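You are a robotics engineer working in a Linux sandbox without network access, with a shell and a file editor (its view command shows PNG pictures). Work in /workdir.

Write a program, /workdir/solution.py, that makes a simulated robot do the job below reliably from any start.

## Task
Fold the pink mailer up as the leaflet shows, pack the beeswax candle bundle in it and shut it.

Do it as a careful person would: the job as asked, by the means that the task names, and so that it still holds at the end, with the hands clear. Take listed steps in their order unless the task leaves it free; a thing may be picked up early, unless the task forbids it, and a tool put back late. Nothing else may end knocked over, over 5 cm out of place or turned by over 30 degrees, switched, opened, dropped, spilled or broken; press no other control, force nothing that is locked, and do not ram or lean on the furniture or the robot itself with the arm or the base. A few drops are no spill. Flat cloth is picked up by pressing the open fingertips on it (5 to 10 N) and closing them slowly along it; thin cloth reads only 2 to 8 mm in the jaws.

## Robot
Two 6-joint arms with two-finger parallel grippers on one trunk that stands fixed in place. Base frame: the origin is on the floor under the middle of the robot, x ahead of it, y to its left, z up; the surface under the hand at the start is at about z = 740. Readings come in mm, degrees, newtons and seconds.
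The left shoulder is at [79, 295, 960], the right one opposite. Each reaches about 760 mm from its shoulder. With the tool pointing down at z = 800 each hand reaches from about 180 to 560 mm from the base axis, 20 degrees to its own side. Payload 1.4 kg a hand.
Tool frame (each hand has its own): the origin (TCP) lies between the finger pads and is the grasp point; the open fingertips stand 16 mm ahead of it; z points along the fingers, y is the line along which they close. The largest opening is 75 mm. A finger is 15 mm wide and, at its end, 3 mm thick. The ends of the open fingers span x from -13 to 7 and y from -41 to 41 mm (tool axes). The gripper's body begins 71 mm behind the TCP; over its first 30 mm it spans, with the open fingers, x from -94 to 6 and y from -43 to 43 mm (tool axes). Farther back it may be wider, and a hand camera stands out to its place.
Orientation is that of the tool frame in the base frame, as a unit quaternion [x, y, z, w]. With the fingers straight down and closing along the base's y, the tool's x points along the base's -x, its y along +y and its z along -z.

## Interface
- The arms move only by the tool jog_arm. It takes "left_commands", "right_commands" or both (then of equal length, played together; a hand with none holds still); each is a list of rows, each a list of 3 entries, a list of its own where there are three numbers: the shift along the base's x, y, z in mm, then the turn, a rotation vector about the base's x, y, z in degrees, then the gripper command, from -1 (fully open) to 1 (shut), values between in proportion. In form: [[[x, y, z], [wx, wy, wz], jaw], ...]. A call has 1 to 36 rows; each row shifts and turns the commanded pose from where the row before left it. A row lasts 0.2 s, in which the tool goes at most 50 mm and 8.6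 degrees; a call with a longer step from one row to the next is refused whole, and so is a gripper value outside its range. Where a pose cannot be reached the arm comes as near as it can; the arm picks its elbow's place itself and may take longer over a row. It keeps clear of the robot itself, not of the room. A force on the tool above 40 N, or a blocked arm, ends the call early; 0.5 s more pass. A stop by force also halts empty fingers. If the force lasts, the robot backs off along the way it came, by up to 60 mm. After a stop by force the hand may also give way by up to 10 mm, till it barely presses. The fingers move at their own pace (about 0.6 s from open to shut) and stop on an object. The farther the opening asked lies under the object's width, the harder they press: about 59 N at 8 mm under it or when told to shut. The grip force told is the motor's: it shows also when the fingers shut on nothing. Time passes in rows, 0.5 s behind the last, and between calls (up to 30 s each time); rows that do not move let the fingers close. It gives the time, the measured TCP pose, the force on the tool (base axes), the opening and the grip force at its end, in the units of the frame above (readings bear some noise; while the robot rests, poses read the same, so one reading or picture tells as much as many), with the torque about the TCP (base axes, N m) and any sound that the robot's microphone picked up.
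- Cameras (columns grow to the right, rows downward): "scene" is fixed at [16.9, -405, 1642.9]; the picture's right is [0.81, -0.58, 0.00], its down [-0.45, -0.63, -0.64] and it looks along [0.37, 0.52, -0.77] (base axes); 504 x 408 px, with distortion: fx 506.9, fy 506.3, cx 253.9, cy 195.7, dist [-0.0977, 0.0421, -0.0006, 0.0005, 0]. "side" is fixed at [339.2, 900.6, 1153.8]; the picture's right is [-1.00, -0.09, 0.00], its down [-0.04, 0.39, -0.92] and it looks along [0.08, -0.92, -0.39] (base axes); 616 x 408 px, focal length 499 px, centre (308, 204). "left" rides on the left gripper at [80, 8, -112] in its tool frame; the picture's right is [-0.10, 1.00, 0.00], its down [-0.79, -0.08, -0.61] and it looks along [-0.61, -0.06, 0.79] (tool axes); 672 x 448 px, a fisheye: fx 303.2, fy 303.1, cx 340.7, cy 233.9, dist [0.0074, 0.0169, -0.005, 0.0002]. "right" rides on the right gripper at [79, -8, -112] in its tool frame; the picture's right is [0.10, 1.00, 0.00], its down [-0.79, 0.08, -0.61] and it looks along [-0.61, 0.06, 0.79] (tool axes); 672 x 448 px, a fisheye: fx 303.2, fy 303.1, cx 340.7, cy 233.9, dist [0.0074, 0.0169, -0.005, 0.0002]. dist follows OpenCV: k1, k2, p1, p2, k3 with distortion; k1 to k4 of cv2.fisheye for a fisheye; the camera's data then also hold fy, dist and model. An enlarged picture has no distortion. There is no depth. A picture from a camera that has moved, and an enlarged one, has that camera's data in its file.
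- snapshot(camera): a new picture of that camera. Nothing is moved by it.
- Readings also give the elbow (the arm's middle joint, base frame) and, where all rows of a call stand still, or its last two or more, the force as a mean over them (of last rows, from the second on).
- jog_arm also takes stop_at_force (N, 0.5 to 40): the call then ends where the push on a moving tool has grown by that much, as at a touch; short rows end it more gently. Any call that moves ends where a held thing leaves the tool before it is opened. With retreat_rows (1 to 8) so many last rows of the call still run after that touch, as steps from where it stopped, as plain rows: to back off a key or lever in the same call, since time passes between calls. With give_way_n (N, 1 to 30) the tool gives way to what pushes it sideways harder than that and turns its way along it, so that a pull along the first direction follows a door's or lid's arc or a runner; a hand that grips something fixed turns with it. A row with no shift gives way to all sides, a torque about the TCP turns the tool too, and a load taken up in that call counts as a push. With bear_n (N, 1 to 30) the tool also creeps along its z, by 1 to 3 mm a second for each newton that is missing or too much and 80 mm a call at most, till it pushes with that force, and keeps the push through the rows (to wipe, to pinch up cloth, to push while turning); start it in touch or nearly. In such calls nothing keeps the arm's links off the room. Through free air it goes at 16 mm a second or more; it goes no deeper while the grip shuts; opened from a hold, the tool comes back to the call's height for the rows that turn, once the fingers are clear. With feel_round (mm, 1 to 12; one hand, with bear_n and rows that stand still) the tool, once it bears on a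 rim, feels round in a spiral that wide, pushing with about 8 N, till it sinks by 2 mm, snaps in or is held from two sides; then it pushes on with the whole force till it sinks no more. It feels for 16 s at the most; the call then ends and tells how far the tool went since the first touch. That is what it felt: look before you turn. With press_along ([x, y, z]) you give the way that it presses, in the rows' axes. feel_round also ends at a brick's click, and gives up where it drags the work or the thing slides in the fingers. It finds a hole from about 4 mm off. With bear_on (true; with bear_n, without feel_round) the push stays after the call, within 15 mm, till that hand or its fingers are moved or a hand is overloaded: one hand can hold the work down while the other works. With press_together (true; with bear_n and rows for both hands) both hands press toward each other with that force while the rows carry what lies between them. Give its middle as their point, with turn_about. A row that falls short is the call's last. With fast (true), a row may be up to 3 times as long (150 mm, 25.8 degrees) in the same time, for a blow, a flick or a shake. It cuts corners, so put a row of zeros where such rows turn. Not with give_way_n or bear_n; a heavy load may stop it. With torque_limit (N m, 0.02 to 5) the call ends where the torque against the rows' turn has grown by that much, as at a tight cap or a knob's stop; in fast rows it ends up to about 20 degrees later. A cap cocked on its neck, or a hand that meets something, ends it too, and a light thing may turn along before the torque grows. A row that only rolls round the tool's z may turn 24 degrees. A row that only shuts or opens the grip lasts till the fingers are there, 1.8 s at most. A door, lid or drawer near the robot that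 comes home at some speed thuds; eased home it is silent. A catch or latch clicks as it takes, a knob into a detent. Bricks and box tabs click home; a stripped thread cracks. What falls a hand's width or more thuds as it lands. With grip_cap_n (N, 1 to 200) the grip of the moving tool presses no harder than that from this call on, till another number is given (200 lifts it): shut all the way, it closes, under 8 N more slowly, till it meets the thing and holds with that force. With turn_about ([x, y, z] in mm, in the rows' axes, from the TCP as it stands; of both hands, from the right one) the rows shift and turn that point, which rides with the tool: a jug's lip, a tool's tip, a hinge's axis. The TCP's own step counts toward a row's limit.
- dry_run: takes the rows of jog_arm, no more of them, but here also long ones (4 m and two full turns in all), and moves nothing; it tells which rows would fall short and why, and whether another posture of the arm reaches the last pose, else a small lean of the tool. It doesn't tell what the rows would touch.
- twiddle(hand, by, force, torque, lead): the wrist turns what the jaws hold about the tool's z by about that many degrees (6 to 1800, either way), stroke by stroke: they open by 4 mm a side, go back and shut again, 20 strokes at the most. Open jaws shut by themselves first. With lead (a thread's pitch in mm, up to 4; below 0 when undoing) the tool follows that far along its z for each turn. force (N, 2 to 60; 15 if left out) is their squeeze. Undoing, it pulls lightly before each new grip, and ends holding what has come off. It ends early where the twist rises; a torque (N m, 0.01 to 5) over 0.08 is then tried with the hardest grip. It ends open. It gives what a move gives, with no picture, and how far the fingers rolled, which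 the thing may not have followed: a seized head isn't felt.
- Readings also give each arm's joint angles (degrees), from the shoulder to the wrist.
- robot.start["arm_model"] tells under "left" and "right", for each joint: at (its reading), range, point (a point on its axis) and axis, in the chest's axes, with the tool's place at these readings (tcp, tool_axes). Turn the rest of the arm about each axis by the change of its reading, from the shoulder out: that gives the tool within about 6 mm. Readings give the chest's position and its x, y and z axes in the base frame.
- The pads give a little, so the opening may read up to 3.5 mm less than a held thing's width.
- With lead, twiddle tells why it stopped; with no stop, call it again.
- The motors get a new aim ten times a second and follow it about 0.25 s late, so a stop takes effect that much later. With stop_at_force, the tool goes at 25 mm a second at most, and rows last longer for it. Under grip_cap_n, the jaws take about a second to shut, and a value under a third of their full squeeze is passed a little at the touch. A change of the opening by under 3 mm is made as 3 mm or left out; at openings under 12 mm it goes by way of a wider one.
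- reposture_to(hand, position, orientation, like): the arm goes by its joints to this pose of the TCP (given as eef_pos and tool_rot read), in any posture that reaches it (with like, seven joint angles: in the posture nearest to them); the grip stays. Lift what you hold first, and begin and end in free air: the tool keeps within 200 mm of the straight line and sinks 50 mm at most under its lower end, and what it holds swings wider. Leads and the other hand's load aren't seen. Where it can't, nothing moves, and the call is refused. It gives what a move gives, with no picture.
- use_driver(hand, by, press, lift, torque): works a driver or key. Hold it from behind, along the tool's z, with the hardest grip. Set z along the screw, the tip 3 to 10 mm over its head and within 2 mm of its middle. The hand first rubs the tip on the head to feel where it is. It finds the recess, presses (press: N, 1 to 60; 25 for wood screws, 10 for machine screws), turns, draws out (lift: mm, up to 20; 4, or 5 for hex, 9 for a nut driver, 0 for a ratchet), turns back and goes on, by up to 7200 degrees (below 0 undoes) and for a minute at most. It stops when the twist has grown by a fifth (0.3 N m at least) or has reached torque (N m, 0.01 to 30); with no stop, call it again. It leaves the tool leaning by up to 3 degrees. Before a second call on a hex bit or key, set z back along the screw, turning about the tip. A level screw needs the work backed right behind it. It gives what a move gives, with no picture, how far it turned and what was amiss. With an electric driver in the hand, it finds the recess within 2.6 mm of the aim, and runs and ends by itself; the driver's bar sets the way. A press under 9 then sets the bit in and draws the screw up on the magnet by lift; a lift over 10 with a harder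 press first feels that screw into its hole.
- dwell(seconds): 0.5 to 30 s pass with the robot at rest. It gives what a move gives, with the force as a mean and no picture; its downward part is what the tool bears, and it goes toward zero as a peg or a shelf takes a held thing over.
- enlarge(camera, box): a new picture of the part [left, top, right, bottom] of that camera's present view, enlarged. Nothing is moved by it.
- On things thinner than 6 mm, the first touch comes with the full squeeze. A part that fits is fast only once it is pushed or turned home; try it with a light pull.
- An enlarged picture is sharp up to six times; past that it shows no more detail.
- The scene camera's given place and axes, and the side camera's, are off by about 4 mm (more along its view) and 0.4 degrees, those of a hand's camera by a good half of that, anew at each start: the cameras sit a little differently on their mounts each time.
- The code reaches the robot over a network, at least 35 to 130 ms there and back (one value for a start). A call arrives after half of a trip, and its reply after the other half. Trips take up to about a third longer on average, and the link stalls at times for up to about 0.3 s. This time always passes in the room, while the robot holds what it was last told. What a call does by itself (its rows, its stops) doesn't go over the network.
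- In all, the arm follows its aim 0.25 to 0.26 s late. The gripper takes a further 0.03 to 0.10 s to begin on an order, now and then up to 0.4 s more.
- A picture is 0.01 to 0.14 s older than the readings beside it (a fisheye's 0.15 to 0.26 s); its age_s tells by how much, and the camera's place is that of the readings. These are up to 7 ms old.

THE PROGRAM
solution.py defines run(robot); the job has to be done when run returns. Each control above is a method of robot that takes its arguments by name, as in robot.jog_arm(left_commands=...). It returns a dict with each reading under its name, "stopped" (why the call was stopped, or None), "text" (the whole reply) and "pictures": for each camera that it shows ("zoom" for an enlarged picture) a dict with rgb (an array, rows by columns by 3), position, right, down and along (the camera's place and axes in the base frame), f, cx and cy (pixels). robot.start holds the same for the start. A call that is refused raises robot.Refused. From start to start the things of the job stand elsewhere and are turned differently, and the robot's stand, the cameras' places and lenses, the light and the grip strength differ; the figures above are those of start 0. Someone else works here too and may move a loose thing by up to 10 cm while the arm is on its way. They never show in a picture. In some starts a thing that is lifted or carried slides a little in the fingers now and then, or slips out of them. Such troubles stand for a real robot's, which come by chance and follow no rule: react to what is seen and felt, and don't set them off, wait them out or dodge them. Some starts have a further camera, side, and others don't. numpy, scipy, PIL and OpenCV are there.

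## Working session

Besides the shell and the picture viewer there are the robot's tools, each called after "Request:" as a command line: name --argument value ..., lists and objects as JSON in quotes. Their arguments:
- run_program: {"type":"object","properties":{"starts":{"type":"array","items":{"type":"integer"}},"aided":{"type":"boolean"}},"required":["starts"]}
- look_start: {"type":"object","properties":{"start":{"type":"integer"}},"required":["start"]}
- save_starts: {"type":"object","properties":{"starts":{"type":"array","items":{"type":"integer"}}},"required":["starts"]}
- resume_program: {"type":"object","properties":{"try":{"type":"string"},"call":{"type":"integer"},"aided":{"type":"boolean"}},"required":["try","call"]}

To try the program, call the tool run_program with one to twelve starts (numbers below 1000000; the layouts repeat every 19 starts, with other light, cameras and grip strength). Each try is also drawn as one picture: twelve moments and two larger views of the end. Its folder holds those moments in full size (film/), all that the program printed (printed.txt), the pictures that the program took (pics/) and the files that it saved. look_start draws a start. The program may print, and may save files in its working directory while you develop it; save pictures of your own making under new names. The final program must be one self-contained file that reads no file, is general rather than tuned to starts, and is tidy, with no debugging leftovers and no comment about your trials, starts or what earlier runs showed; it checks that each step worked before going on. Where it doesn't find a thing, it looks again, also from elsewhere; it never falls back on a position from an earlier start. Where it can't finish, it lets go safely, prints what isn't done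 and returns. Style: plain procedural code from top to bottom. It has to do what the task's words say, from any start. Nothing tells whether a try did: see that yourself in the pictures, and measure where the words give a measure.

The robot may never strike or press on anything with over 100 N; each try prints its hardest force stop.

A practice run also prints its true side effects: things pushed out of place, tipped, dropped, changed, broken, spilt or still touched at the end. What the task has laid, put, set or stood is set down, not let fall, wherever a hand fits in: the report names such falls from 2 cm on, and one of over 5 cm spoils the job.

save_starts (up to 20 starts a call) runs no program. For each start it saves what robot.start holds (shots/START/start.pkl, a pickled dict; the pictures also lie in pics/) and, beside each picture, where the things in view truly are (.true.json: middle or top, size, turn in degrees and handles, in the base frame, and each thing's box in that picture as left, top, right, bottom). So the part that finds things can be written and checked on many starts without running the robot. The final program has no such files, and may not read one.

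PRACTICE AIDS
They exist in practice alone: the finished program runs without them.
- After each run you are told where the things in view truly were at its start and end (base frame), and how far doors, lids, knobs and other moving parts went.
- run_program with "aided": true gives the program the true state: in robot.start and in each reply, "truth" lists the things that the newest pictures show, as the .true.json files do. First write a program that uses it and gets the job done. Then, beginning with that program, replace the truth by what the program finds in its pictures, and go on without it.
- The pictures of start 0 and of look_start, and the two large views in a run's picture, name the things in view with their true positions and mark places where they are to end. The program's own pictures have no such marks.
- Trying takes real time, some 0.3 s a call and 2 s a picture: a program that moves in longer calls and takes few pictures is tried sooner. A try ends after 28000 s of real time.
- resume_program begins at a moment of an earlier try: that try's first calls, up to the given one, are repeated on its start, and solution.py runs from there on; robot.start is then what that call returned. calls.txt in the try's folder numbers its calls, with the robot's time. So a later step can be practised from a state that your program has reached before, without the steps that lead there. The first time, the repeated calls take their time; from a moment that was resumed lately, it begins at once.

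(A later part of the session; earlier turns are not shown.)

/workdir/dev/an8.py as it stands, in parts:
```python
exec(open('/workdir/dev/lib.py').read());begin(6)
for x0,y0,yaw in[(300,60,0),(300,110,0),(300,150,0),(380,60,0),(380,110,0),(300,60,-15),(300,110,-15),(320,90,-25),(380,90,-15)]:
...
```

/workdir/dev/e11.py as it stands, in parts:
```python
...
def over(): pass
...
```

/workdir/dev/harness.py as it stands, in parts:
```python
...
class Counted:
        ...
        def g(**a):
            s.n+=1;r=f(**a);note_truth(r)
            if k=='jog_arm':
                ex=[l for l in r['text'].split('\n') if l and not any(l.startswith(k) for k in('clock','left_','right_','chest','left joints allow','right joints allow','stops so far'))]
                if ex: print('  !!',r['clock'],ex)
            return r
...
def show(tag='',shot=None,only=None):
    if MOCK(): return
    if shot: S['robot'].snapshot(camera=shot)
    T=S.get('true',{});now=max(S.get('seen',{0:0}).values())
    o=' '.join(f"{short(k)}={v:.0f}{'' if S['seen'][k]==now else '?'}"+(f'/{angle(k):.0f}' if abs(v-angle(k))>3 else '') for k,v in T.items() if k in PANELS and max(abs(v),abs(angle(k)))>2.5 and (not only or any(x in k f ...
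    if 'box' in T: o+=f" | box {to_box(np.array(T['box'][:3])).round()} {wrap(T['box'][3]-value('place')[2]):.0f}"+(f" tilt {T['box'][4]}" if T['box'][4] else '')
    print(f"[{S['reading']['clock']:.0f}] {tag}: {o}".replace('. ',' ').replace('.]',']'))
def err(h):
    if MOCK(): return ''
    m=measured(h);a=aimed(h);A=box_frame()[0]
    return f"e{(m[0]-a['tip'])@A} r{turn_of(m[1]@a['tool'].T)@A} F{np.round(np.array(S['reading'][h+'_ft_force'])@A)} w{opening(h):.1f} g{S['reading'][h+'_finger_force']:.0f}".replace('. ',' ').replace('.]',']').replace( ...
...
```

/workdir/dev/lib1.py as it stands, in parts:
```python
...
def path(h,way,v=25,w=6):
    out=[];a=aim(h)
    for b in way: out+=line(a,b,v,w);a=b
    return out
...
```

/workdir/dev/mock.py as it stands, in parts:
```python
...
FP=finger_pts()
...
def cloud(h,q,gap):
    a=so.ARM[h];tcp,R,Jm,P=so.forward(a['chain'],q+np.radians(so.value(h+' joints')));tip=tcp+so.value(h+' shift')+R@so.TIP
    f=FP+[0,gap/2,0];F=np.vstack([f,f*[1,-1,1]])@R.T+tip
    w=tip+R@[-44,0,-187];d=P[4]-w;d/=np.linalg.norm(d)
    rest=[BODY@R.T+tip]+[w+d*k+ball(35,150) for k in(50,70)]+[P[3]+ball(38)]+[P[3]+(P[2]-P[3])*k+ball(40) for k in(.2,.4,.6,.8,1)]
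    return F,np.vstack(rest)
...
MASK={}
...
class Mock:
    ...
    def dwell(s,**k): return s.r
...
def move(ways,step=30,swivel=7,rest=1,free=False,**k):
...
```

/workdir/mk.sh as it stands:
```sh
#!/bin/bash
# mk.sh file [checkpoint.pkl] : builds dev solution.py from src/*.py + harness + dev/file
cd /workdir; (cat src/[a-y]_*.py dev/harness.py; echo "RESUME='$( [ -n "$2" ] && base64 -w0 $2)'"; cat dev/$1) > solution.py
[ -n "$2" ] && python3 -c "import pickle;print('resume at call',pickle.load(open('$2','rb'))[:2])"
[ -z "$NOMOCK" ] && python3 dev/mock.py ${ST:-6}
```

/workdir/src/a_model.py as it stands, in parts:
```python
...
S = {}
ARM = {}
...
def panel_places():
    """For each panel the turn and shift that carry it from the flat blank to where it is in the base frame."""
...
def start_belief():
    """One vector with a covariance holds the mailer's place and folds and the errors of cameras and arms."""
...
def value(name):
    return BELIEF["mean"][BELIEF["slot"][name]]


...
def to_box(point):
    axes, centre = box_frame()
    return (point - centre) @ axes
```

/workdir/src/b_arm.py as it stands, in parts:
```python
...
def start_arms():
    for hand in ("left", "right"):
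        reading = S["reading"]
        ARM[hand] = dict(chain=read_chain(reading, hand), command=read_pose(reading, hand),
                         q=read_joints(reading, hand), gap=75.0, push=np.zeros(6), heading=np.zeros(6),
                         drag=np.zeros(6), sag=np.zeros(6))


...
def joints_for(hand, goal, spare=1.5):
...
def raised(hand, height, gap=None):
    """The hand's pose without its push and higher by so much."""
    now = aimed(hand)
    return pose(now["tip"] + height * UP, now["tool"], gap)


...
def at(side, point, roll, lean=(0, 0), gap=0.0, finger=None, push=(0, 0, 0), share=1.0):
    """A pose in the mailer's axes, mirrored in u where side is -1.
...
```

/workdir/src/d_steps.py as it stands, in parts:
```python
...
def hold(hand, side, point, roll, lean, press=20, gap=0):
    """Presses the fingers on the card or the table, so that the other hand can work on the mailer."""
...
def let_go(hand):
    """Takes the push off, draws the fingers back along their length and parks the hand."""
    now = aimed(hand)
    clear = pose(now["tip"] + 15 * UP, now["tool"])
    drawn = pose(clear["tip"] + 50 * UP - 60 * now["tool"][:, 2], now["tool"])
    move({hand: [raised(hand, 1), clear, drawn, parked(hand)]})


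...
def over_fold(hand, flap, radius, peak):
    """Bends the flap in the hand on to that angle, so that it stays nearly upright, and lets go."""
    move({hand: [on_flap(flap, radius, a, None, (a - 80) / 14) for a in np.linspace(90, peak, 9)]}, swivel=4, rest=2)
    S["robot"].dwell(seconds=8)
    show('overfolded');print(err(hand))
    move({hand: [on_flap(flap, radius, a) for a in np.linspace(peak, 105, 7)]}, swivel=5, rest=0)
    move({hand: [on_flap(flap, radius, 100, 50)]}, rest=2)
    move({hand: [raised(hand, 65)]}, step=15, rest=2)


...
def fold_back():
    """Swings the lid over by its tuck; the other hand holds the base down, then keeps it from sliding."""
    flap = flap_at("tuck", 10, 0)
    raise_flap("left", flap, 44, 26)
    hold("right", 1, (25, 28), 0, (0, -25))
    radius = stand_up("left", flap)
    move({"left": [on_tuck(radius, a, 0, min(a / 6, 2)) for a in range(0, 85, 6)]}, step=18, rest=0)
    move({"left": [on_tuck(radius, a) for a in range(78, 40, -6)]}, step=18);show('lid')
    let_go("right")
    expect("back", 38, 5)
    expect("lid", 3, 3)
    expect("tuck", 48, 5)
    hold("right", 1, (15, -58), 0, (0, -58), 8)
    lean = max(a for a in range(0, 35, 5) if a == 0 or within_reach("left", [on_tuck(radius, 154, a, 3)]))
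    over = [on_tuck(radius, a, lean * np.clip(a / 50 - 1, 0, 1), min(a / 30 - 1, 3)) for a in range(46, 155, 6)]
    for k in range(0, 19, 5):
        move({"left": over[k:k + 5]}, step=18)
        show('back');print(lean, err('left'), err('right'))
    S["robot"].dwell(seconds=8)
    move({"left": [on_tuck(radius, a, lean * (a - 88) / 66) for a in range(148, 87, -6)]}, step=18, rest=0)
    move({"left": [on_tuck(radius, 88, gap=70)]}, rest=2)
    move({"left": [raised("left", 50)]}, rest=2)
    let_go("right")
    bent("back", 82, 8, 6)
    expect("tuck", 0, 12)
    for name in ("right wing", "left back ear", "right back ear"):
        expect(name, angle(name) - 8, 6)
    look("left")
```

```bash
cd /workdir; cat src/c_vision.py dev/harness.py dev/mock.py
```

```text
# ---------------------------------------------------------------- seeing

def take_picture(camera):
    """A camera's new picture with its redness, and its tint: above 0 on pink card, below 0 on the green table."""
    picture = dict(S["robot"].snapshot(camera=camera)["pictures"][camera], name=camera)
    colours = cv2.GaussianBlur(picture["rgb"].astype("f4"), (0, 0), 0.7)
    red, green = colours[..., 0], colours[..., 1]
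    picture.update(red=red.copy(), tint=(red - green) / (red + green + 20))
    if camera in ARM:
        picture["q"] = read_joints(S["reading"], camera)
    return picture


def screws(axes, points):
    """The motion of space (shift over turn) for a degree about each of these axes through its point."""
    return np.radians(np.c_[np.cross(points, axes), axes]).T


def camera_of(picture):
    """The camera's true place and axes, and how each part of the belief moves it."""
    name, slot = picture["name"], BELIEF["slot"]
    place = np.array(picture["position"])
    axes = Rotation.from_matrix(np.array([picture["right"], picture["down"], picture["along"]]).T).as_matrix()
    moves = np.zeros((6, len(BELIEF["mean"])))
    if name in ARM:
        tcp, tool = forward(ARM[name]["chain"], picture["q"])[:2]
        true_tcp, true_tool, jacobian, points = forward(ARM[name]["chain"],
                                                        picture["q"] + np.radians(value(name + " joints")))
        turn = true_tool @ tool.T
        place, axes = true_tcp + value(name + " shift") + turn @ (place - tcp), turn @ axes
        moves[:, slot[name + " joints"]] = screws(jacobian[3:].T, points)
        moves[:, slot[name + " shift"]] = np.eye(6, 3)
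    moves[:, slot[name]] = np.c_[np.r_[axes, np.zeros((3, 3))], screws(axes.T, place)]
    return place + axes @ value(name)[:3], axes @ turned(value(name)[3:]), moves


def project(picture, camera, points):
    seen = (points - camera[0]) @ camera[1]
    x, y, z = seen[..., 0], seen[..., 1], seen[..., 2]
    k = picture.get("dist", np.zeros(5))
    if picture.get("model") == "fisheye":
        radius = np.hypot(x, y) + 1e-9
        off = np.minimum(np.arctan2(radius, z), 1.6)
        gain = off * np.polyval([*k[::-1], 1], off ** 2) / radius
        x, y = x * gain, y * gain
    else:
        x, y = x / np.maximum(z, 1), y / np.maximum(z, 1)
        square = np.minimum(x * x + y * y, 1)
        gain = np.polyval([k[4], k[1], k[0], 1], square)
        x, y = (x * gain + 2 * k[2] * x * y + k[3] * (square + 2 * x * x),
                y * gain + 2 * k[3] * x * y + k[2] * (square + 2 * y * y))
    return np.stack([x * picture["f"] + picture["cx"], y * picture.get("fy", picture["f"]) + picture["cy"]], -1)


def sample(image, pixels):
    return cv2.remap(image, pixels[..., 0].astype("f4"), pixels[..., 1].astype("f4"), cv2.INTER_LINEAR)


def unit(vectors):
    return vectors / (np.linalg.norm(vectors, axis=-1, keepdims=True) + 1e-9)


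def depth_to_card(places, eye, rays):
    """How far these rays go before they meet the mailer."""
    depth = np.full(len(rays), np.inf)
    for name, (turn, shift) in places.items():
        start, ways = (eye - shift) @ turn, rays @ turn
        for face in (0, CARD):
            far = (face - start[2]) / (ways[:, 2] + 1e-9)
            u, v = np.clip((start[:2] + far[:, None] * ways[:, :2] + 275) * 2 + 0.5, 0, 1099).astype(int).T
            depth = np.where((PANELS[name]["filled"][v, u] > 0) & (far > 0), np.minimum(depth, far), depth)
    return depth


def visible_rim(eye):
    """The rim points that an eye sees as edges: place, way outward, panel, and whether card lies behind."""
    places, parts = panel_places(), []
    for index, (name, (turn, shift)) in enumerate(places.items()):
        points, ways = PANELS[name]["rim"]
        outward = np.cross(ways, UP) @ turn.T
        points, ways = points @ turn.T + shift, ways @ turn.T
        across = unit(np.cross(ways, points - eye))
        across *= np.sign((across * outward).sum(1))[:, None]
        points = points + np.sign(across @ turn[:, 2])[:, None] * turn[:, 2] * CARD / 2
        parts.append(np.c_[points, across, np.full(len(points), index)])
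    parts = np.vstack(parts)
    points, across, panel = parts[:, :3], parts[:, 3:6], parts[:, 6].astype(int)
    beyond = np.minimum(*[depth_to_card(places, eye, unit(points + step * across - eye)) for step in (1.2, 4.5)])
    edge = beyond > np.linalg.norm(points - eye, axis=1) + 12
    return points[edge], across[edge], panel[edge], np.isfinite(beyond[edge])


def find_edges(picture, camera, rim, reach):
    """For each rim point its pixel and normal, the offset of the nearest fitting edge, and that edge's strength."""
    points, across, panel, backed = rim
    pixels = project(picture, camera, points)
    along = project(picture, camera, points + np.cross(across, unit(points - camera[0]))) - pixels
    normal = unit(along[:, ::-1] * [1, -1])
    normal *= np.sign(((project(picture, camera, points + across) - pixels) * normal).sum(1))[:, None]
    steps = np.arange(-np.ceil(reach.max()) - 4, np.ceil(reach.max()) + 4.1, 0.5)
    lines = pixels[:, None] + steps[:, None] * normal[:, None]
    tint, red = sample(picture["tint"], lines), np.log(sample(picture["red"], lines) + 20)
    fall = red[:, 7:-9] - red[:, 9:-7]
    fall = np.where(backed[:, None], abs(fall), fall)
    fits = (tint[:, :-16] > 0.06) & np.where(backed[:, None], tint[:, 16:] > 0.06, tint[:, 16:] < -0.04)
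    steps = steps[8:-8]
    peak = (fall >= np.roll(fall, 1, 1)) & (fall >= np.roll(fall, -1, 1)) & fits & (abs(steps) < reach[:, None])
    best = np.clip((fall * peak / (1 + (steps / reach[:, None]) ** 2)).argmax(1), 1, len(steps) - 2)
    before, top, after = (fall[np.arange(len(best)), best + k] for k in (-1, 0, 1))
    offset = steps[best] + 0.25 * np.clip((before - after) / np.minimum(before - 2 * top + after, -1e-6), -1, 1)
    return pixels, normal, offset, top * peak[np.arange(len(best)), best]


def edge_slopes(picture, camera, rim, normal):
    """By how many pixels each rim point moves along its normal with each part of the belief; pixels a mm."""
    points, panel, slot = rim[0], rim[2], BELIEF["slot"]
    pixels = project(picture, camera, points)
    pull = np.array([((project(picture, camera, points + way) - pixels) * normal).sum(1) for way in np.eye(3)]).T
    wrench = np.c_[pull, np.cross(points, pull)]
    slopes = -wrench @ camera[2]
    slopes[:, slot["place"]] = wrench @ np.c_[np.eye(6, 2), screws(UP[None], from_box((0, 0, 0)))]
    for name, (turn, shift) in list(panel_places().items())[1:]:
        carried = np.array([name in hinges_of(child) for child in PANELS])[panel]
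        hinge = screws((turn @ PANELS[name]["axis"])[None], turn @ PANELS[name]["crease"] + shift)
        slopes[:, slot[name]] = carried[:, None] * (wrench @ hinge)
    return slopes, np.linalg.norm(pull, axis=1)


def fit_edges(picture, prior, reaches):
    """Moves the belief so that the mailer's rim lies on the picture's edges; gives the new covariance."""
    cov, weights = BELIEF["cov"], np.linalg.inv(BELIEF["cov"])
    for widest in reaches:
        camera = camera_of(picture)
        rim = visible_rim(camera[0])
        pixels, normal = find_edges(picture, camera, rim, np.ones(len(rim[0])))[:2]
        slopes, scale = edge_slopes(picture, camera, rim, normal)
        reach = np.minimum(3 + 3 * np.sqrt(((slopes @ BELIEF["cov"]) * slopes).sum(1)), widest)
        offset, strength = find_edges(picture, camera, rim, reach)[2:]
        used = (strength > 0.025) & (~rim[3] | (widest < 7))
        slopes, offset = slopes[used], offset[used]
        noise = (0.7 + 0.6 * scale[used]) * (1 + rim[3][used])
        step = np.zeros(len(prior))
        for _ in range(6):
            trust = 1 / (1 + ((offset - slopes @ step) / (0.3 + widest / 6)) ** 2) / noise ** 2
            cov = np.linalg.inv(weights + (slopes.T * trust) @ slopes)
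            step = cov @ (slopes.T @ (trust * offset) + weights @ (prior - BELIEF["mean"]))
        BELIEF["mean"] += step
    return (cov + cov.T) / 2


def evidence(picture):
    """For each rim point in view 1 where the picture bears it out, -1 where it speaks against it; its panel."""
    camera = camera_of(picture)
    rim = visible_rim(camera[0])
    pixels, normal, offset, strength = find_edges(picture, camera, rim, np.full(len(rim[0]), 3.0))
    inside, outside = sample(picture["tint"], pixels[:, None] + normal[:, None] * [[-4], [4]]).T
    against = (inside < -0.04) | (outside > 0.06)
    return np.where(strength > 0.025, 1 - abs(offset) / 5, -1.0 * against) * np.where(rim[3], 0.4, 1), rim[2]


def scan_fold(picture, name):
    """Tries a fold at many angles and keeps the one that the picture and the expectation favour."""
    expected, spread = angle(name), doubt(name)[0]
    tries = expected + np.arange(-3 * spread, 3 * spread, 2.0)
    tries, scores = tries[(tries > -6) & (tries < 178)], []
    for degrees in tries:
        value(name)[:] = degrees
        scores.append(evidence(picture)[0].sum() - ((degrees - expected) / spread) ** 2)
    value(name)[:] = tries[np.argmax(scores)]


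def search_place(picture, span, turns):
    """Tries the mailer at many places round the expected one and keeps the best."""
    camera, (x, y, yaw) = camera_of(picture), value("place")
    grid = np.arange(-span, span + 1, 9.0)
    shifts = np.array(np.meshgrid(grid, grid, [0.0])).reshape(3, -1, 1).transpose(1, 2, 0)
    kind = cv2.blur((picture["tint"] > 0.06).astype("f4") - (picture["tint"] < -0.04), (3, 3))
    best = (-np.inf, x, y, yaw)
    for turn in turns:
        value("place")[:] = x, y, yaw + turn
        points, across, _, backed = visible_rim(camera[0])
        points, across = points[~backed][::4], across[~backed][::4]
        inside, outside = (sample(kind, project(picture, camera, points + step * across + shifts)) for step in (-7, 7))
        score = np.minimum(inside, -outside).sum(1) + 0.3 * np.minimum(inside, 0).sum(1)
        best = max(best, (score.max(), *(shifts[score.argmax(), 0, :2] + (x, y)), wrap(yaw + turn)))
    value("place")[:] = best[1:]


def see(picture):
    """Brings the belief in line with a picture; leaves it as it was and gives False where the two do not agree."""
    prior = BELIEF["mean"].copy()
    if doubt("place")[0] > 25:
        turns = np.arange(-180, 180, 5)
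        search_place(picture, min(2.5 * doubt("place")[0], 300), turns[abs(turns) < 3 * doubt("place")[2]])
        if doubt("place")[0] > 200:
            prior = BELIEF["mean"].copy()
    fit_edges(picture, prior, (40, 25, 14, 8))
    for name in list(PANELS)[1:]:
        if doubt(name)[0] > 4:
            scan_fold(picture, name)
    cov = fit_edges(picture, prior, (8, 5, 3, 3))
    votes = evidence(picture)[0]
    S["votes"] = votes[votes > 0].sum(), -votes[votes < -0.5].sum()
    if S["votes"][0] < 25 + 2 * S["votes"][1]:
        BELIEF["mean"][:] = prior
        return False
    BELIEF["cov"] = cov
    return True


def fingertip_near(picture, pixel):
    """The middle of the dark fingertip's end near this pixel."""
    window = np.mgrid[-16:16:0.25, -14:14:0.25][::-1].transpose(1, 2, 0) + pixel
    light = sample(picture["rgb"].max(2).astype("f4"), window)
    dark = light < (np.percentile(light, 4) + np.percentile(light[:24], 10)) / 2
    blobs = cv2.connectedComponents(dark.astype("u1"))[1]
    return window[blobs == np.bincount(blobs[-1], dark[-1]).argmax()][:480].mean(0)


def see_fingertips(picture):
    """The open fingertips in a hand's picture tell how its camera sits on the hand."""
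    hand, cov = picture["name"], BELIEF["cov"]
    tip, tool = fingertips(hand, picture["q"])
    ends = tip + np.array([(4.3, k * (opening(hand) / 2 + 2.5), -1) for k in (-1, 1)]) @ tool.T
    expected = project(picture, camera_of(picture), ends)
    slopes = np.zeros((4, len(cov)))
    for k in np.arange(len(cov))[BELIEF["slot"][hand]]:
        BELIEF["mean"][k] += 1
        slopes[:, k] = (project(picture, camera_of(picture), ends) - expected).ravel()
        BELIEF["mean"][k] -= 1
    miss = np.array([fingertip_near(picture, pixel) - pixel for pixel in expected]).ravel()
    weights = np.linalg.inv(slopes @ cov @ slopes.T + 1.2 * np.eye(4))
    if miss @ weights @ miss < 16:
        gain = cov @ slopes.T @ weights
        BELIEF["mean"] += gain @ miss
        BELIEF["cov"] = cov - gain @ slopes @ cov


def look(hand):
    """Looks at the mailer from where the hand is; gives by how many mm it lies off the expected place."""
    before = value("place").copy()
    for name in ARM:
        expect(name + " joints", value(name + " joints"), 0.1)
    picture = take_picture(hand)
    if not see(picture):
        for name in list(PANELS)[1:]:
            expect(name, angle(name), 12)
    elif True:
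        return np.linalg.norm((value("place") - before) * [1, 1, 2])
    if not see(picture):
        expect("place", before, [45, 45, 20])
        if not (see(take_picture("scene")) | see(picture)):
            raise Trouble("the mailer is not seen where it should be")
    return np.linalg.norm((value("place") - before) * [1, 1, 2])


# ======== dev harness
import pickle,base64
np.set_printoptions(precision=1,suppress=True,linewidth=200)
TRUE={'front wall':'front','back wall':'back','lid':'lid','tuck flap':'tuck'}
for _s in('left','right'):
    for _a,_b in(('front ear','front ear'),('back ear','back ear'),('lid wing','wing'),('outer wall','outer'),('wall top','top'),('inner wall','inner')): TRUE[_s+' '+_a]=_s+' '+_b
def MOCK(): return getattr(S['robot'],'mock',0) is True
def note_truth(r):
    T=S.setdefault('true',{})
    for t in r.get('truth') or []:
        n=t['name']
        if n=='pink mailer': T['box']=(*t['centre'],t['yaw'],t.get('tilt'))
        elif n=='beeswax candle bundle': T['bundle']=(*t['centre'],t['yaw'])
        elif 'now' in t: T[TRUE[n[12:]]]=t['now'];S.setdefault('seen',{})[TRUE[n[12:]]]=r.get('clock',S['reading']['clock']+.01)
class Counted:
    def __init__(s,r,n): s.r=r;s.n=n
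    def __getattr__(s,k):
        f=getattr(s.r,k)
        if not callable(f) or k=='Refused': return f
        def g(**a):
            s.n+=1;r=f(**a);note_truth(r)
            if k=='jog_arm':
                ex=[l for l in r['text'].split('\n') if l and not any(l.startswith(k) for k in('clock','left_','right_','chest','left joints allow','right joints allow','stops so far'))]
                if ex: print('  !!',r['clock'],ex)
            return r
        return g
def short(k): return ''.join(w[0] for w in k.split())+('' if ' ' in k else k[1])
def show(tag='',shot=None,only=None):
    if MOCK(): return
    if shot: S['robot'].snapshot(camera=shot)
    T=S.get('true',{});now=max(S.get('seen',{0:0}).values())
    o=' '.join(f"{short(k)}={v:.0f}{'' if S['seen'][k]==now else '?'}"+(f'/{angle(k):.0f}' if abs(v-angle(k))>3 else '') for k,v in T.items() if k in PANELS and max(abs(v),abs(angle(k)))>2.5 and (not only or any(x in k for x in only)))
    if 'box' in T: o+=f" | box {to_box(np.array(T['box'][:3])).round()} {wrap(T['box'][3]-value('place')[2]):.0f}"+(f" tilt {T['box'][4]}" if T['box'][4] else '')
    print(f"[{S['reading']['clock']:.0f}] {tag}: {o}".replace('. ',' ').replace('.]',']'))
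def err(h):
    if MOCK(): return ''
    m=measured(h);a=aimed(h);A=box_frame()[0]
    return f"e{(m[0]-a['tip'])@A} r{turn_of(m[1]@a['tool'].T)@A} F{np.round(np.array(S['reading'][h+'_ft_force'])@A)} w{opening(h):.1f} g{S['reading'][h+'_finger_force']:.0f}".replace('. ',' ').replace('.]',']').replace('  ',' ')
def ignore(*k): S['ignore']=k
def tru(k): return S.get('true',{}).get(k,0)
_see=see
def see(pic):
    ok=_see(pic);S['nsee']=S.get('nsee',0)+1
    pickle.dump((ARM,BELIEF,{k:v for k,v in pic.items() if k not in('red','tint')},S.get('true')),open(f"see_{S['nsee']:03d}.pkl",'wb'))
    if not ok: print('SEE FAILED',S['nsee'],pic['name'],S['votes'])
    return ok
def photo(name,point=None,size=70,cam='side'):
    if MOCK(): return
    c=S['cams'][cam]
    x,y=project(c,camera_of(dict(c,name=cam)),from_box(point if point is not None else (0,0,60)));Hh,Ww=c['shape']
    x=min(max(x,size),Ww-size);y=min(max(y,size),Hh-size)
    im=S['robot'].enlarge(camera=cam,box=[int(x-size),int(y-size),int(x+size),int(y+size)])['pictures']['zoom']['rgb']
    cv2.imwrite(f'ph_{name}.png',(255*(im[...,::-1]/255.)**.7).astype('u1'))
def stages(robot,*steps):
    ck=pickle.loads(base64.b64decode(RESUME)) if RESUME else None
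    robot=Counted(robot,ck[0] if ck else 0);names=[f.__name__ for f in steps]
    if ck:
        ARM.update(ck[2]);BELIEF.update(ck[3]);S.update(ck[4]);S['robot']=robot
        if MOCK(): robot.r.P={h:ARM[h]['command'] for h in ARM};robot.r.r=dict(S['reading'],truth=[])
        steps=steps[names.index(ck[1])+1:]
    else:
        S.update(robot=robot,reading=robot.start);note_truth(robot.start);start_belief();start_arms()
        S['cams']={k:dict({a:b for a,b in v.items() if a!='rgb'},shape=v['rgb'].shape[:2]) for k,v in robot.start['pictures'].items()}
    for f in steps:
        S['stage']=f.__name__;S['ignore']=()
        try: f()
        except Trouble as e:
            if MOCK(): raise
            print('TROUBLE',e);show('end');return
        show('end')
        if not MOCK():
            st={k:({a:b for a,b in v.items() if a!='pictures'} if k=='reading' else v) for k,v in S.items() if k!='robot'}
            pickle.dump((robot.n,f.__name__,ARM,BELIEF,st),open(f'ck_{f.__name__}.pkl','wb'));print(f'== {f.__name__} call {robot.n}')

EDGE={14:303,13:250,16:250}
def layout():
    L=[(445,175),(233,217),(309,56),(312,102),(276,292),(352,92),(323,268),(303,-69),(385,165),(312,97),(328,188),(322,77),(264,147),(398,123),(479,18),(269,149),(386,48),(321,130),(388,251)]
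    return int(np.argmin(np.linalg.norm(np.array(L)-S['true']['box'][:2],axis=1)))

import sys,pickle,json,io,contextlib,numpy as np,cv2
sys.path.insert(0,'/workdir')
from scipy.spatial.transform import Rotation as Rot
import solution as so
def grid(*ax): return np.array(np.meshgrid(*ax)).reshape(3,-1).T
def finger_pts():
    P=[]
    for h in list(np.arange(0,30,2.5))+list(np.arange(30,81,4.)):
        x0=-np.interp(h,[0,36,50,58,63,80],[7,37,58,78,94,94]);t=np.interp(h,[0,60,62,80],[2.5,18,22,22])
        for x in np.linspace(x0,6,int((6-x0)/4)+2): P+= [(x,0,-h),(x,t,-h)]
    return np.array(P)
FP=finger_pts()
BODY=np.vstack([grid(np.linspace(-94,6,21),np.linspace(-43,43,18),[-82,-100]),
  np.array([(-44+29*np.cos(a),29*np.sin(a),-h) for a in np.linspace(0,6.28,24) for h in range(100,216,6)]),
  grid(np.arange(-15,80,4.),[-5,5],[-140,-150]),grid(np.linspace(70,104,8),np.linspace(-22,22,9),np.linspace(-118,-155,8))])
def ball(r,n=60):
    k=np.arange(n)+.5;z=1-2*k/n;a=k*2.39996;return r*np.c_[np.sqrt(1-z*z)*np.cos(a),np.sqrt(1-z*z)*np.sin(a),z]
def cloud(h,q,gap):
    a=so.ARM[h];tcp,R,Jm,P=so.forward(a['chain'],q+np.radians(so.value(h+' joints')));tip=tcp+so.value(h+' shift')+R@so.TIP
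    f=FP+[0,gap/2,0];F=np.vstack([f,f*[1,-1,1]])@R.T+tip
    w=tip+R@[-44,0,-187];d=P[4]-w;d/=np.linalg.norm(d)
    rest=[BODY@R.T+tip]+[w+d*k+ball(35,150) for k in(50,70)]+[P[3]+ball(38)]+[P[3]+(P[2]-P[3])*k+ball(40) for k in(.2,.4,.6,.8,1)]
    return F,np.vstack(rest)
from scipy.spatial import cKDTree
MASK={}
for n,p in so.PANELS.items():
    m=np.ones((700,700),'u1');cv2.fillPoly(m,[((p['outline']+350)*16).astype('i4')],0,shift=4);MASK[n]=cv2.distanceTransform(m,cv2.DIST_L2,5)
def panel_dist(X,ignore=()):
    L=so.to_box(X);out={}
    for n,(R,t) in so.panel_places().items():
        if any(i==n or n.endswith(' '+i) for i in ignore): continue
        l=(X-t)@R;ij=np.clip(np.round(l[:,:2]+350).astype(int),0,699);d=np.hypot(MASK[n][ij[:,1],ij[:,0]],np.maximum(abs(l[:,2]-1.3)-1.3,0));k=d.argmin();out[n]=(d[k],L[k])
    return out
REC={}
def record():
    st=so.S.get('stage');r=REC.setdefault(st,{});C={h:cloud(h,so.ARM[h]['q'],so.ARM[h]['gap']) for h in so.ARM};A={h:np.vstack(C[h]) for h in C}
    def put(k,d,info=''):
        if d<r.get(k,(99,))[0]: r[k]=(d,info)
    put('hands',cKDTree(A['left'][::3]).query(A['right'][::3],distance_upper_bound=60)[0].min(),f"{so.aimed('left')['tip'].round()}{so.aimed('right')['tip'].round()}")
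    for h in C:
        X=np.vstack(cloud(h,so.ARM[h]['q']+so.lead_of(so.ARM[h]),so.ARM[h]['gap']));X=X[X[:,0]<230];X=X[abs(X[:,1])<460]
        tp=so.to_box(so.aimed(h)['tip']).round()
        if len(X): put(h[0]+' beam',np.hypot(np.maximum(X[:,0]-150,0),np.maximum(abs(X[:,2]-875)-45,0)).min(),tp)
        put(h[0]+' table',np.vstack([C[h][1],C[h][0][np.tile(FP[:,2]<-25,2)]])[:,2].min()-740,tp)
        lo,hi=so.ARM[h]['chain']['range'].T;m=np.degrees(np.minimum(so.ARM[h]['q']-lo,hi-so.ARM[h]['q']));put(h[0]+' joint',m.min(),f'J{m.argmin()+1}{tp}')
        if 1:
            X=np.vstack([C[h][1],C[h][0][np.tile(FP[:,2]<-12,2)]])
            for n,(d,p) in panel_dist(X,so.S.get('ignore',())).items():
                if p[2]>14: put(h[0]+' '+n,d,f'tip{tp}@{p.round()}')
class Mock:
    mock=True
    class Refused(Exception): pass
    def __init__(s,st):
        s.start=pickle.load(open(f'/workdir/shots/{st%19}/start.pkl','rb'));s.start['truth']=json.load(open(f'/workdir/shots/{st%19}/pics/000_scene.true.json'))['things']
        s.P={h:so.read_pose(s.start,h) for h in('left','right')};s.r=dict(s.start,text='',truth=[],stopped=None)
    def jog_arm(s,**k):
        r=dict(s.r);n=0
        for h in s.P:
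            n=max(n,len(k.get(h+'_commands',[])));a=so.ARM[h];r[h+'_gripper_width']=max(a['gap'],2)
            if h+'_commands' in k and so.inverse(a['chain'],*a['command']) is None: print('command out of reach',file=sys.stderr)
            r[h+'_joint angles']=np.insert(np.degrees(a['q']),2,0);p,R=so.forward(a['chain'],a['q'])[:2];r[h+'_eef_pos']=p;r[h+'_tool_rot']=Rot.from_matrix(R).as_quat()
        r['clock']+=.6+.2*n;s.r=r;return r
    def snapshot(s,**k): return s.r
    def enlarge(s,**k): return s.r
    def dwell(s,**k): return s.r
_move=so.move
def move(ways,step=30,swivel=7,rest=1,free=False,**k):
    steps={h:so.in_steps(h,g,min(step,20),min(swivel,6)) for h,g in ways.items()};keep={h:(so.ARM[h]['q'],so.ARM[h]['gap'],so.ARM[h]['push']) for h in ways}
    for i in range(max(map(len,steps.values()))):
        for h,g in steps.items():
            g=g[min(i,len(g)-1)];q=so.joints_for(h,g,-99)
            if q is None or so.joints_for(h,g) is None: print('UNREACH',so.S.get('stage'),h,so.to_box(g['tip']),None if q is None else np.degrees(q).round(),file=sys.stderr);raise SystemExit
            so.ARM[h].update(q=q,gap=g['gap'],push=g['push'])
        record()
    for h in ways: so.ARM[h].update(q=keep[h][0],gap=keep[h][1],push=keep[h][2])
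    _move(ways,step,swivel,rest,False,**k)
so.move=move
def see(p):
    if so.doubt('place')[0]>200: b=so.S['true']['box'];so.value('place')[:]=b[0],b[1],b[3]
    so.BELIEF['cov']=np.eye(len(so.BELIEF['cov']))*.3;so.S['votes']=(99,0);return True
so.see=see;so.take_picture=lambda c:dict(name=c);so.see_fingertips=lambda p:None
if __name__=='__main__':
    m=Mock(int(sys.argv[1]));b=io.StringIO()
    try:
        with contextlib.redirect_stdout(b): so.run(m)
        print('mock ok',round(m.r['clock']))
    except SystemExit: pass
    except Exception as e:
        import traceback;print(b.getvalue()[-300:]);print(''.join(traceback.format_tb(e.__traceback__)[-3:]),repr(e))
    lim=lambda k:25 if k=='hands' else 28 if 'beam' in k else 7
    for st,r in REC.items():
        o='; '.join(f'{k} {d:.0f} {i}' for k,(d,i) in r.items() if d<lim(k))
        if o: print(st+':',o.replace('. ',' ').replace('  ',' ').replace('.]',']'))
```

```bash
cd /workdir; python3 - <<'E'
import re
s=open('src/d_steps.py').read()
old=s[s.index("    for k in range(0, 19, 5):"):s.index('    S["robot"].dwell(seconds=8)\n    move({"left": [on_tuck')]
new='''    move({"left": over[:15]}, step=18)
    show('back');print(lean, err('left'), err('right'))
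    let_go("right")
    show('back');print(lean, err('left'))
    move({"left": over[15:]}, step=12)
    show('back');print(lean, err('left'))
'''
s=s.replace(old,new).replace('''    move({"left": [raised("left", 50)]}, rest=2)
    let_go("right")
''','''    move({"left": [raised("left", 50)]}, rest=2)
''')
open('src/d_steps.py','w').write(s)
E
sed -i 's/    lim=lambda k:25 if/    lim=lambda k:45 if/' dev/mock.py
./mk.sh s1.py runs/054_start6/ck_front2.pkl
```

```text
resume at call (127, 'front2')
mock ok 293
lid: l joint 2 J4[ 10 -51 143]
```

Request:
resume_program --try "054_start6" --call 127 --aided true

```text
start 6: the program ran to its end; ended at 307 s after 41 calls; force stops 0; side effects: none; picture: runs/056_start6/film.png
truly, at the start (base frame, mm): pink mailer middle [323.0, 268.0, 741.0], turned -90.0 degrees; beeswax candle bundle middle [485.0, -208.0, 757.0], turned -54.0 degrees; pink mailer inside top [327.0, 268.0, 743.0], turned -90.0 degrees; pink mailer front wall middle [244.0, 267.0, 741.0], turned to 0.0 degrees (shut 90.0, open 0.0); pink mailer left front ear middle [244.0, 383.0, 741.0], turned to -0.0 degrees (shut 90.0, open 0.0); pink mailer left outer wall middle [322.0, 389.0, 741.0], turned to -0.0 degrees (shut 90.0, open 0.0); pink mailer back wall middle [403.0, 268.0, 741.0], turned to -0.0 degrees (shut 90.0, open 0.0); pink mailer right front ear middle [246.0, 151.0, 741.0], turned to -0.0 degrees (shut 90.0, open 0.0); pink mailer left wall top middle [322.0, 418.0, 741.0], turned to 0.0 degrees (shut 90.0, open 0.0); pink mailer right outer wall middle [324.0, 146.0, 741.0], turned to -0.0 degrees (shut 90.0, open 0.0); pink mailer left back ear middle [400.0, 384.0, 741.0], turned to 0.0 degrees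 (shut 90.0, open 0.0); pink mailer left inner wall middle [322.0, 446.0, 741.0], turned to 0.0 degrees (shut 90.0, open 0.0); pink mailer right wall top middle [324.0, 117.0, 741.0], turned to 0.0 degrees (shut 90.0, open 0.0); pink mailer right back ear middle [402.0, 152.0, 741.0], turned to 0.0 degrees (shut 90.0, open 0.0); pink mailer right inner wall middle [324.0, 89.0, 741.0], turned to 0.0 degrees (shut 90.0, open 0.0); pink mailer lid middle [481.0, 269.0, 741.0], turned to -0.0 degrees (shut 90.0, open 0.0)
truly, at the end (base frame, mm): pink mailer middle [289.0, 55.0, 741.0], turned 1.0 degrees; beeswax candle bundle middle [398.0, -467.0, 757.0], turned 63.0 degrees; pink mailer inside top [289.0, 59.0, 743.0], turned 1.0 degrees; pink mailer tuck flap middle [288.0, 116.0, 919.0], turned to -5.4 degrees (shut 90.0, open 0.0); pink mailer lid middle [288.0, 115.0, 845.0], turned to 8.2 degrees (shut 90.0, open 0.0); pink mailer right lid wing middle [387.0, 106.0, 846.0], turned to 37.8 degrees (shut 90.0, open 0.0); pink mailer left lid wing middle [185.0, 112.0, 846.0], turned to 1.0 degrees (shut 90.0, open 0.0); pink mailer back wall middle [288.0, 113.0, 767.0], turned to 82.8 degrees (shut 90.0, open 0.0); pink mailer right back ear middle [404.0, 116.0, 765.0], turned to -1.0 degrees (shut 90.0, open 0.0); pink mailer front wall middle [291.0, -4.0, 766.0], turned to 78.0 degrees (shut 90.0, open 0.0); pink mailer left back ear middle [172.0, 110.0, 765.0], turned to -1.0 degrees (shut 90.0, open 0.0); pink mailer right front ear middle [406.0, -6.0, 764.0], turned to -13.3 degrees (shut 90.0, open 0.0); pink mailer right outer wall middle [411.0, 59.0, 742.0], turned to 0.4 degrees (shut 90.0, open 0.0); pink mailer left front ear middle [176.0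, -12.0, 764.0], turned to -12.9 degrees (shut 90.0, open 0.0); pink mailer left outer wall middle [168.0, 52.0, 741.0], turned to -1.0 degrees (shut 90.0, open 0.0); pink mailer right wall top middle [440.0, 59.0, 742.0], turned to 0.0 degrees (shut 90.0, open 0.0)
truly, parts that move: pink mailer front wall turns from 90 (shut) to 0 (open) degrees: 0 at the start, 0 to 87.9 on the way, 78 at the end; pink mailer left front ear turns from 90 (shut) to 0 (open) degrees: -0 at the start, -13 to -0 on the way, -12.9 at the end; pink mailer left outer wall turns from 90 (shut) to 0 (open) degrees: -0 at the start, -1.3 to -0 on the way, -1 at the end; pink mailer back wall turns from 90 (shut) to 0 (open) degrees: -0 at the start, -0 to 140.2 on the way, 82.8 at the end; pink mailer right front ear turns from 90 (shut) to 0 (open) degrees: -0 at the start, -13.3 to -0 on the way, -13.3 at the end; pink mailer left wall top turns from 90 (shut) to 0 (open) degrees: 0 at the start, 0 to 0 on the way, -0 at the end; pink mailer right outer wall turns from 90 (shut) to 0 (open) degrees: -0 at the start, -0 to 0.4 on the way, 0.4 at the end; pink mailer left back ear turns from 90 (shut) to 0 (open) degrees: 0 at the start, -8.5 to 0.8 on the way, -1 at the end
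-2.0:w9.4,g13 -2.0:w5.8,g14 -2.0:w2.9,g13 14:w1.7,g6,a38 26:w0.7,g0,a52 38:w0.3,g0,a63 
[241] pinched: fr=88 lfe=-13?/-6 rfe=-13? rw=49 tu=29 | box [ 6 -1  2] 0
hold e[ 4.3 -6.4 -4.7] r[-1.7 -0.8 -0.6] F[-2 -3 22] w0.0 g46
e[-0.3 2  0.9] r[-0.1 -0 -0 ] F[ 0 2 -3] w2.6 g12
[266] lid: fr=88 lfe=-13?/-6 ba=40/-0 rfe=-13 li=4/-0 rw=49 tu=46/31 | box [ 4 -0  1] -0
hold e[ 0.2 -1.7 -2.2] r[-1  0 -0.6] F[-3 -6 12] w0.0 g46
[285] back: fr=87/90 lfe=-13/-6 ba=127/39 rfe=-13 li=6/3 rw=49 tu=-29/48 | box [ 3 -4  1] -1
15 e[ 1 -5.9 -0.2] r[-1.8 -0.3 0 ] F[-5 6 0] w2.6 g12 e[ 0.7 -1.1 -1.3] r[-0.8 0 -0.6] F[-3 -5 13] w0.0 g46
[290] back: fr=87/90 lfe=-13/-6 ba=128/39 rfe=-13 li=6/3 rw=49 tu=-29/48 | box [ 3 -4  1] 0
15 e[ 1.2 -6.3 -0.5] r[-1.8 -0.4 0.2] F[-4 6 0] w2.6 g13
[292] back: fr=80/90 lfe=-13/-6 ba=139/39 rfe=-13 lbe=-5/-0 rbe=-6/0 li=21/3 rw=24/49 tu=-53/48 | box [ 4 -7  2] 1
15 e[ 3.6 -6.3 2.8] r[-1.7 -0.4 0.5] F[-1 6 4] w2.9 g14
[307] end: fr=78/84 lfe=-13/-6 ba=83 rfe=-13 lbe=-1/-8 rbe=-1/-7 li=8/4 rw=38 tu=-5/4 | box [4 2 1] -2
== lid call 168
```

View /workdir/runs/056_start6/film.png

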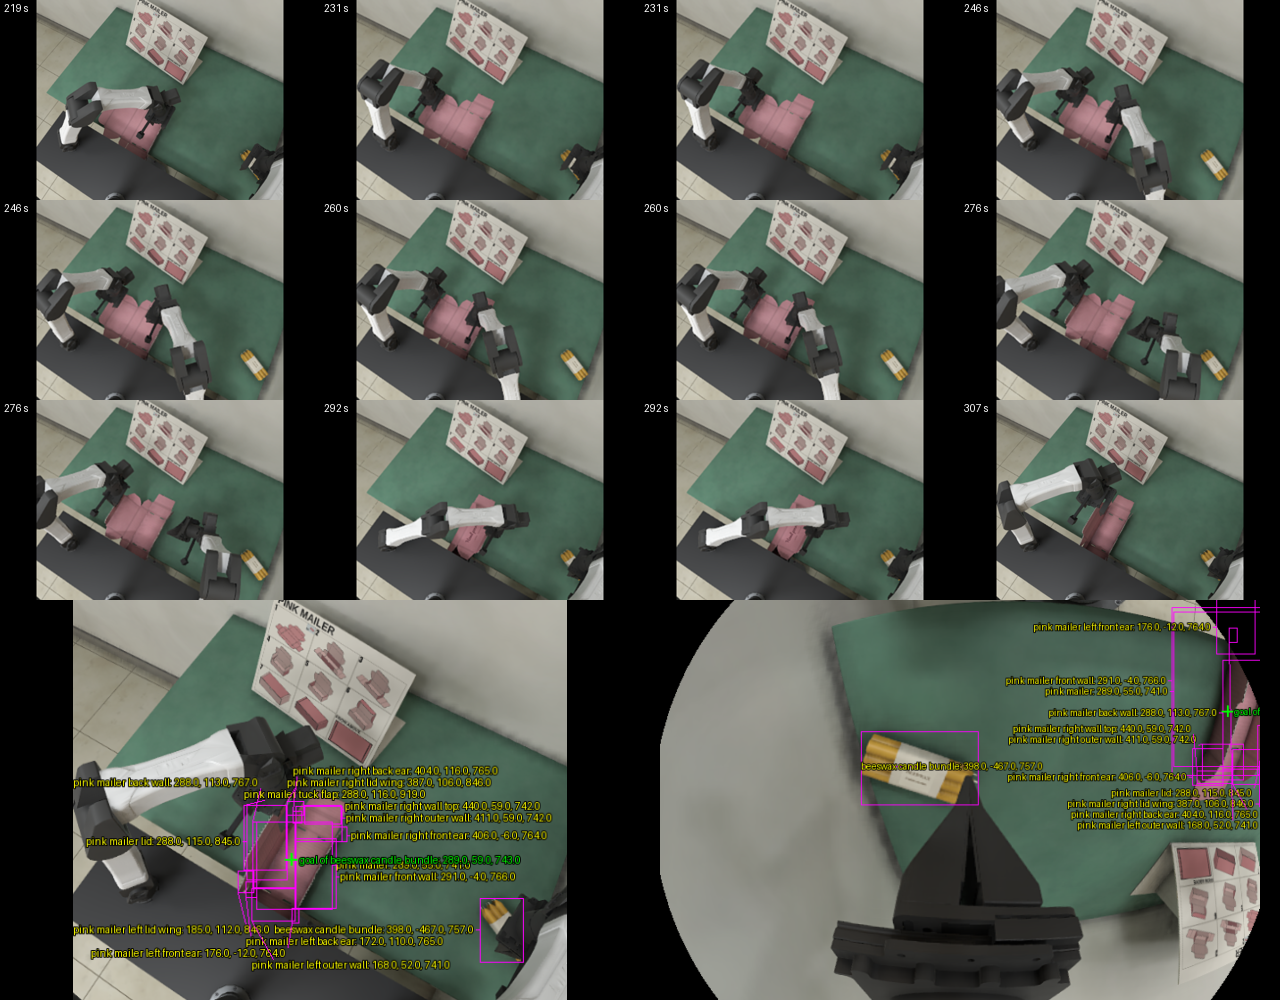

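```bash
cd /workdir
cat > dev/opt.py <<'E'
import sys;sys.path.insert(0,'/workdir/dev')
from mock import *
np.set_printoptions(precision=0,suppress=True,linewidth=200)
def setup(place,**folds):
    m=Mock(6);so.S.update(robot=m,reading=m.start);so.start_belief();so.start_arms();so.value('place')[:]=place
    setf(**folds)
def setf(**folds):
    for k,v in folds.items(): so.value(k.replace('_',' '))[:]=v
HH=np.tile(-FP[:,2],2)
def score(h,g,target=(),hold=None,hmin=14,bonus=5):
    q=so.joints_for(h,g,-99)
    if q is None: return -99,'reach'
    lo,hi=so.ARM[h]['chain']['range'].T;m=np.degrees(np.minimum(q-lo,hi-q));o={f'J{m.argmin()+1}':m.min()+2}
    F,B=cloud(h,q,g['gap']);X=np.vstack([F,B]);H=np.r_[HH,np.full(len(B),99)]
    o['table']=X[H>20,2].min()-743
    o['beam']=np.hypot(np.maximum(X[:,0]-150,0),np.maximum(abs(X[:,2]-875)-45,0)).min()-28
    if hold is not None: o['hands']=hold.query(X[::4],distance_upper_bound=80)[0].min()-32
    Y=X[(X[:,2]<960)];HY=H[X[:,2]<960]
    for n,(R,t) in so.panel_places().items():
        if abs(R[2,2])>.99 and n!='right top' and 'inner' not in n or abs(R[2,2])>.99 and t[2]<745: continue
        Z=Y[HY>=hmin] if n in target else Y
        l=(Z-t)@R;ij=np.clip(np.round(l[:,:2]+350).astype(int),0,699);d=np.hypot(MASK[n][ij[:,1],ij[:,0]],np.maximum(abs(l[:,2]-1.3)-1.3,0)).min()
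        o[n]=d+(bonus if n in target else 0)
    ks=sorted(o,key=o.get);return o[ks[0]]+.1*o[ks[1]],' '.join(f'{k}:{o[k]:.0f}' for k in ks[:3])
def tree(h,g): return cKDTree(np.vstack(cloud(h,so.joints_for(h,g),g['gap']))[::2])
E
cat > /tmp/o1.py <<'E'
import sys;sys.path.insert(0,'/workdir/dev')
from opt import *
setup((365,0,-90),front=84,back=83,lid=8,tuck=-5,right_wing=25)
hg=so.at(1,(-10,-12,2),0,(-42,0),40);print('holder',score('left',hg));T=tree('left',hg)
for ear in('right back ear','right front ear'):
    k=1 if 'back' in ear else -1
    for e in(0,35,70,105,140):
        so.value(ear)[:]=e;R,t=so.panel_places()[ear]
        p=so.to_box(R@[92.4+36,k*(54+13),-6]+t);res=[]
        for roll in(-10,10,30,50,70,90,120,150,180):
            best=(-99,)
            for lu in(20,30,40,50):
                for lv in(-30,-15,0,15):
                    s=score('right',so.at(1,p,roll,(lu,lv)),(ear,),T);best=max(best,(round(s[0],1),roll,lu,lv,s[1]))
            res.append(best)
        print(ear,e,p,' | '.join(f'{r[1]}:{r[0]:.0f}({r[2]},{r[3]})' for r in res),'\n     ',max(res))
    so.value(ear)[:]=78
E
python3 /tmp/o1.py
```

```text
holder (np.float64(0.3171149248248316), 'tuck:0 front:3 lid:8')
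right back ear 0 [128.  63.  13.] -10:7(30,15) | 10:7(20,-30) | 30:7(20,-15) | 50:7(30,-15) | 70:7(30,0) | 90:9(20,15) | 120:7(30,15) | 150:7(30,15) | 180:3(40,15) 
      (np.float64(9.3), 90, 20, 15, 'right back ear:7 table:21 J4:28')
right back ear 35 [126.  41.  16.] -10:11(30,15) | 10:10(30,15) | 30:11(30,15) | 50:12(30,15) | 70:12(30,15) | 90:13(40,15) | 120:14(50,15) | 150:15(50,15) | 180:6(40,-30) 
      (np.float64(15.4), 150, 50, 15, 'right back ear:14 table:16 right wing:23')
right back ear 70 [112.  24.  18.] -10:5(30,0) | 10:13(30,0) | 30:14(30,15) | 50:14(40,0) | 70:15(50,-15) | 90:18(50,0) | 120:18(50,15) | 150:6(40,-30) | 180:7(40,-30) 
      (np.float64(18.4), 120, 50, 15, 'right back ear:17 right wing:19 back:21')
right back ear 105 [90. 19. 19.] -10:4(40,0) | 10:12(30,-30) | 30:15(30,-30) | 50:18(40,-30) | 70:21(50,-30) | 90:13(50,-30) | 120:1(50,-15) | 150:2(40,-30) | 180:9(40,-30) 
      (np.float64(21.1), 70, 50, -30, 'right back ear:19 table:20 right wing:26')
right back ear 140 [70. 27. 18.] -10:0(40,0) | 10:4(30,-30) | 30:10(40,-30) | 50:10(50,-30) | 70:5(50,-30) | 90:1(50,-30) | 120:0(50,15) | 150:3(40,-30) | 180:0(50,-15) 
      (np.float64(10.4), 50, 50, -30, 'table:9 right wing:13 back:16')
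right front ear 0 [128. -63.  13.] -10:6(30,15) | 10:7(20,0) | 30:7(20,0) | 50:7(20,0) | 70:7(20,15) | 90:7(40,0) | 120:7(40,0) | 150:7(40,0) | 180:9(30,-15) 
      (np.float64(8.6), 180, 30, -15, 'right front ear:6 J3:23 front:23')
right front ear 35 [126. -41.  16.] -10:6(30,0) | 10:12(30,-15) | 30:13(30,-15) | 50:11(40,-15) | 70:8(50,-15) | 90:7(40,0) | 120:7(40,-30) | 150:7(40,-15) | 180:8(40,0) 
      (np.float64(13.2), 30, 30, -15, 'right front ear:11 table:20 J3:29')
right front ear 70 [112. -24.  18.] -10:7(30,0) | 10:14(30,-15) | 30:14(30,-30) | 50:17(40,-15) | 70:20(50,-15) | 90:17(50,-15) | 120:12(50,-15) | 150:8(40,-30) | 180:8(50,0) 
      (np.float64(20.2), 70, 50, -15, 'right front ear:18 table:21 beam:24')
right front ear 105 [ 90. -19.  18.] -10:3(40,0) | 10:14(30,0) | 30:13(30,0) | 50:12(40,-15) | 70:10(50,-15) | 90:12(50,-30) | 120:12(40,-30) | 150:7(40,-15) | 180:10(50,0) 
      (np.float64(14.5), 10, 30, 0, 'right front ear:13 right back ear:17 right wing:18')
right front ear 140 [ 70. -27.  17.] -10:3(30,15) | 10:10(30,0) | 30:9(30,0) | 50:10(40,-15) | 70:10(50,-15) | 90:2(50,-30) | 120:1(50,-15) | 150:6(40,-15) | 180:8(50,0) 
      (np.float64(10.5), 10, 30, 0, 'right front ear:9 front:17 J6:18')
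```

```bash
cd /workdir; cat > /tmp/o2.py <<'E'
import sys;sys.path.insert(0,'/workdir/dev')
from opt import *
setup((365,0,-90),front=86,back=85,lid=8,tuck=-5,right_wing=25,left_wing=25,left_outer=90,left_top=90,left_inner=90,left_front_ear=90,left_back_ear=90)
res=[]
for u in(-35,-20):
  for v in(-15,-5,5):
    for roll in(-20,0,20,40):
      for lu in(-30,-35,-42):
        for lv in(-20,-10,0):
            s=score('left',so.at(1,(u,v,2),roll,(lu,lv),0,push=(0,0,-20)));res.append((round(s[0],1),u,v,roll,lu,lv,s[1]))
res.sort(reverse=True)
for r in res[:10]: print(r)
E
python3 /tmp/o2.py
```

```text
(np.float64(11.2), -20, 5, -20, -30, -10, 'front:10 left inner:11 table:13')
(np.float64(10.2), -20, -5, 0, -30, -10, 'tuck:9 front:10 table:14')
(np.float64(10.0), -20, -15, 0, -30, -10, 'front:9 table:14 tuck:19')
(np.float64(9.9), -35, -15, 0, -30, -10, 'front:9 left inner:13 table:14')
(np.float64(8.4), -35, -5, 0, -30, -10, 'tuck:7 front:10 left inner:13')
(np.float64(8.3), -20, 5, 20, -30, -20, 'front:7 table:13 lid:13')
(np.float64(8.3), -20, -15, 0, -35, -10, 'front:7 table:12 tuck:19')
(np.float64(7.8), -35, 5, 20, -30, -20, 'front:7 left inner:8 table:13')
(np.float64(7.8), -35, -15, 0, -35, -10, 'left inner:7 front:7 left front ear:10')
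(np.float64(7.7), -20, -5, 20, -30, -20, 'front:6 table:13 left inner:20')
```

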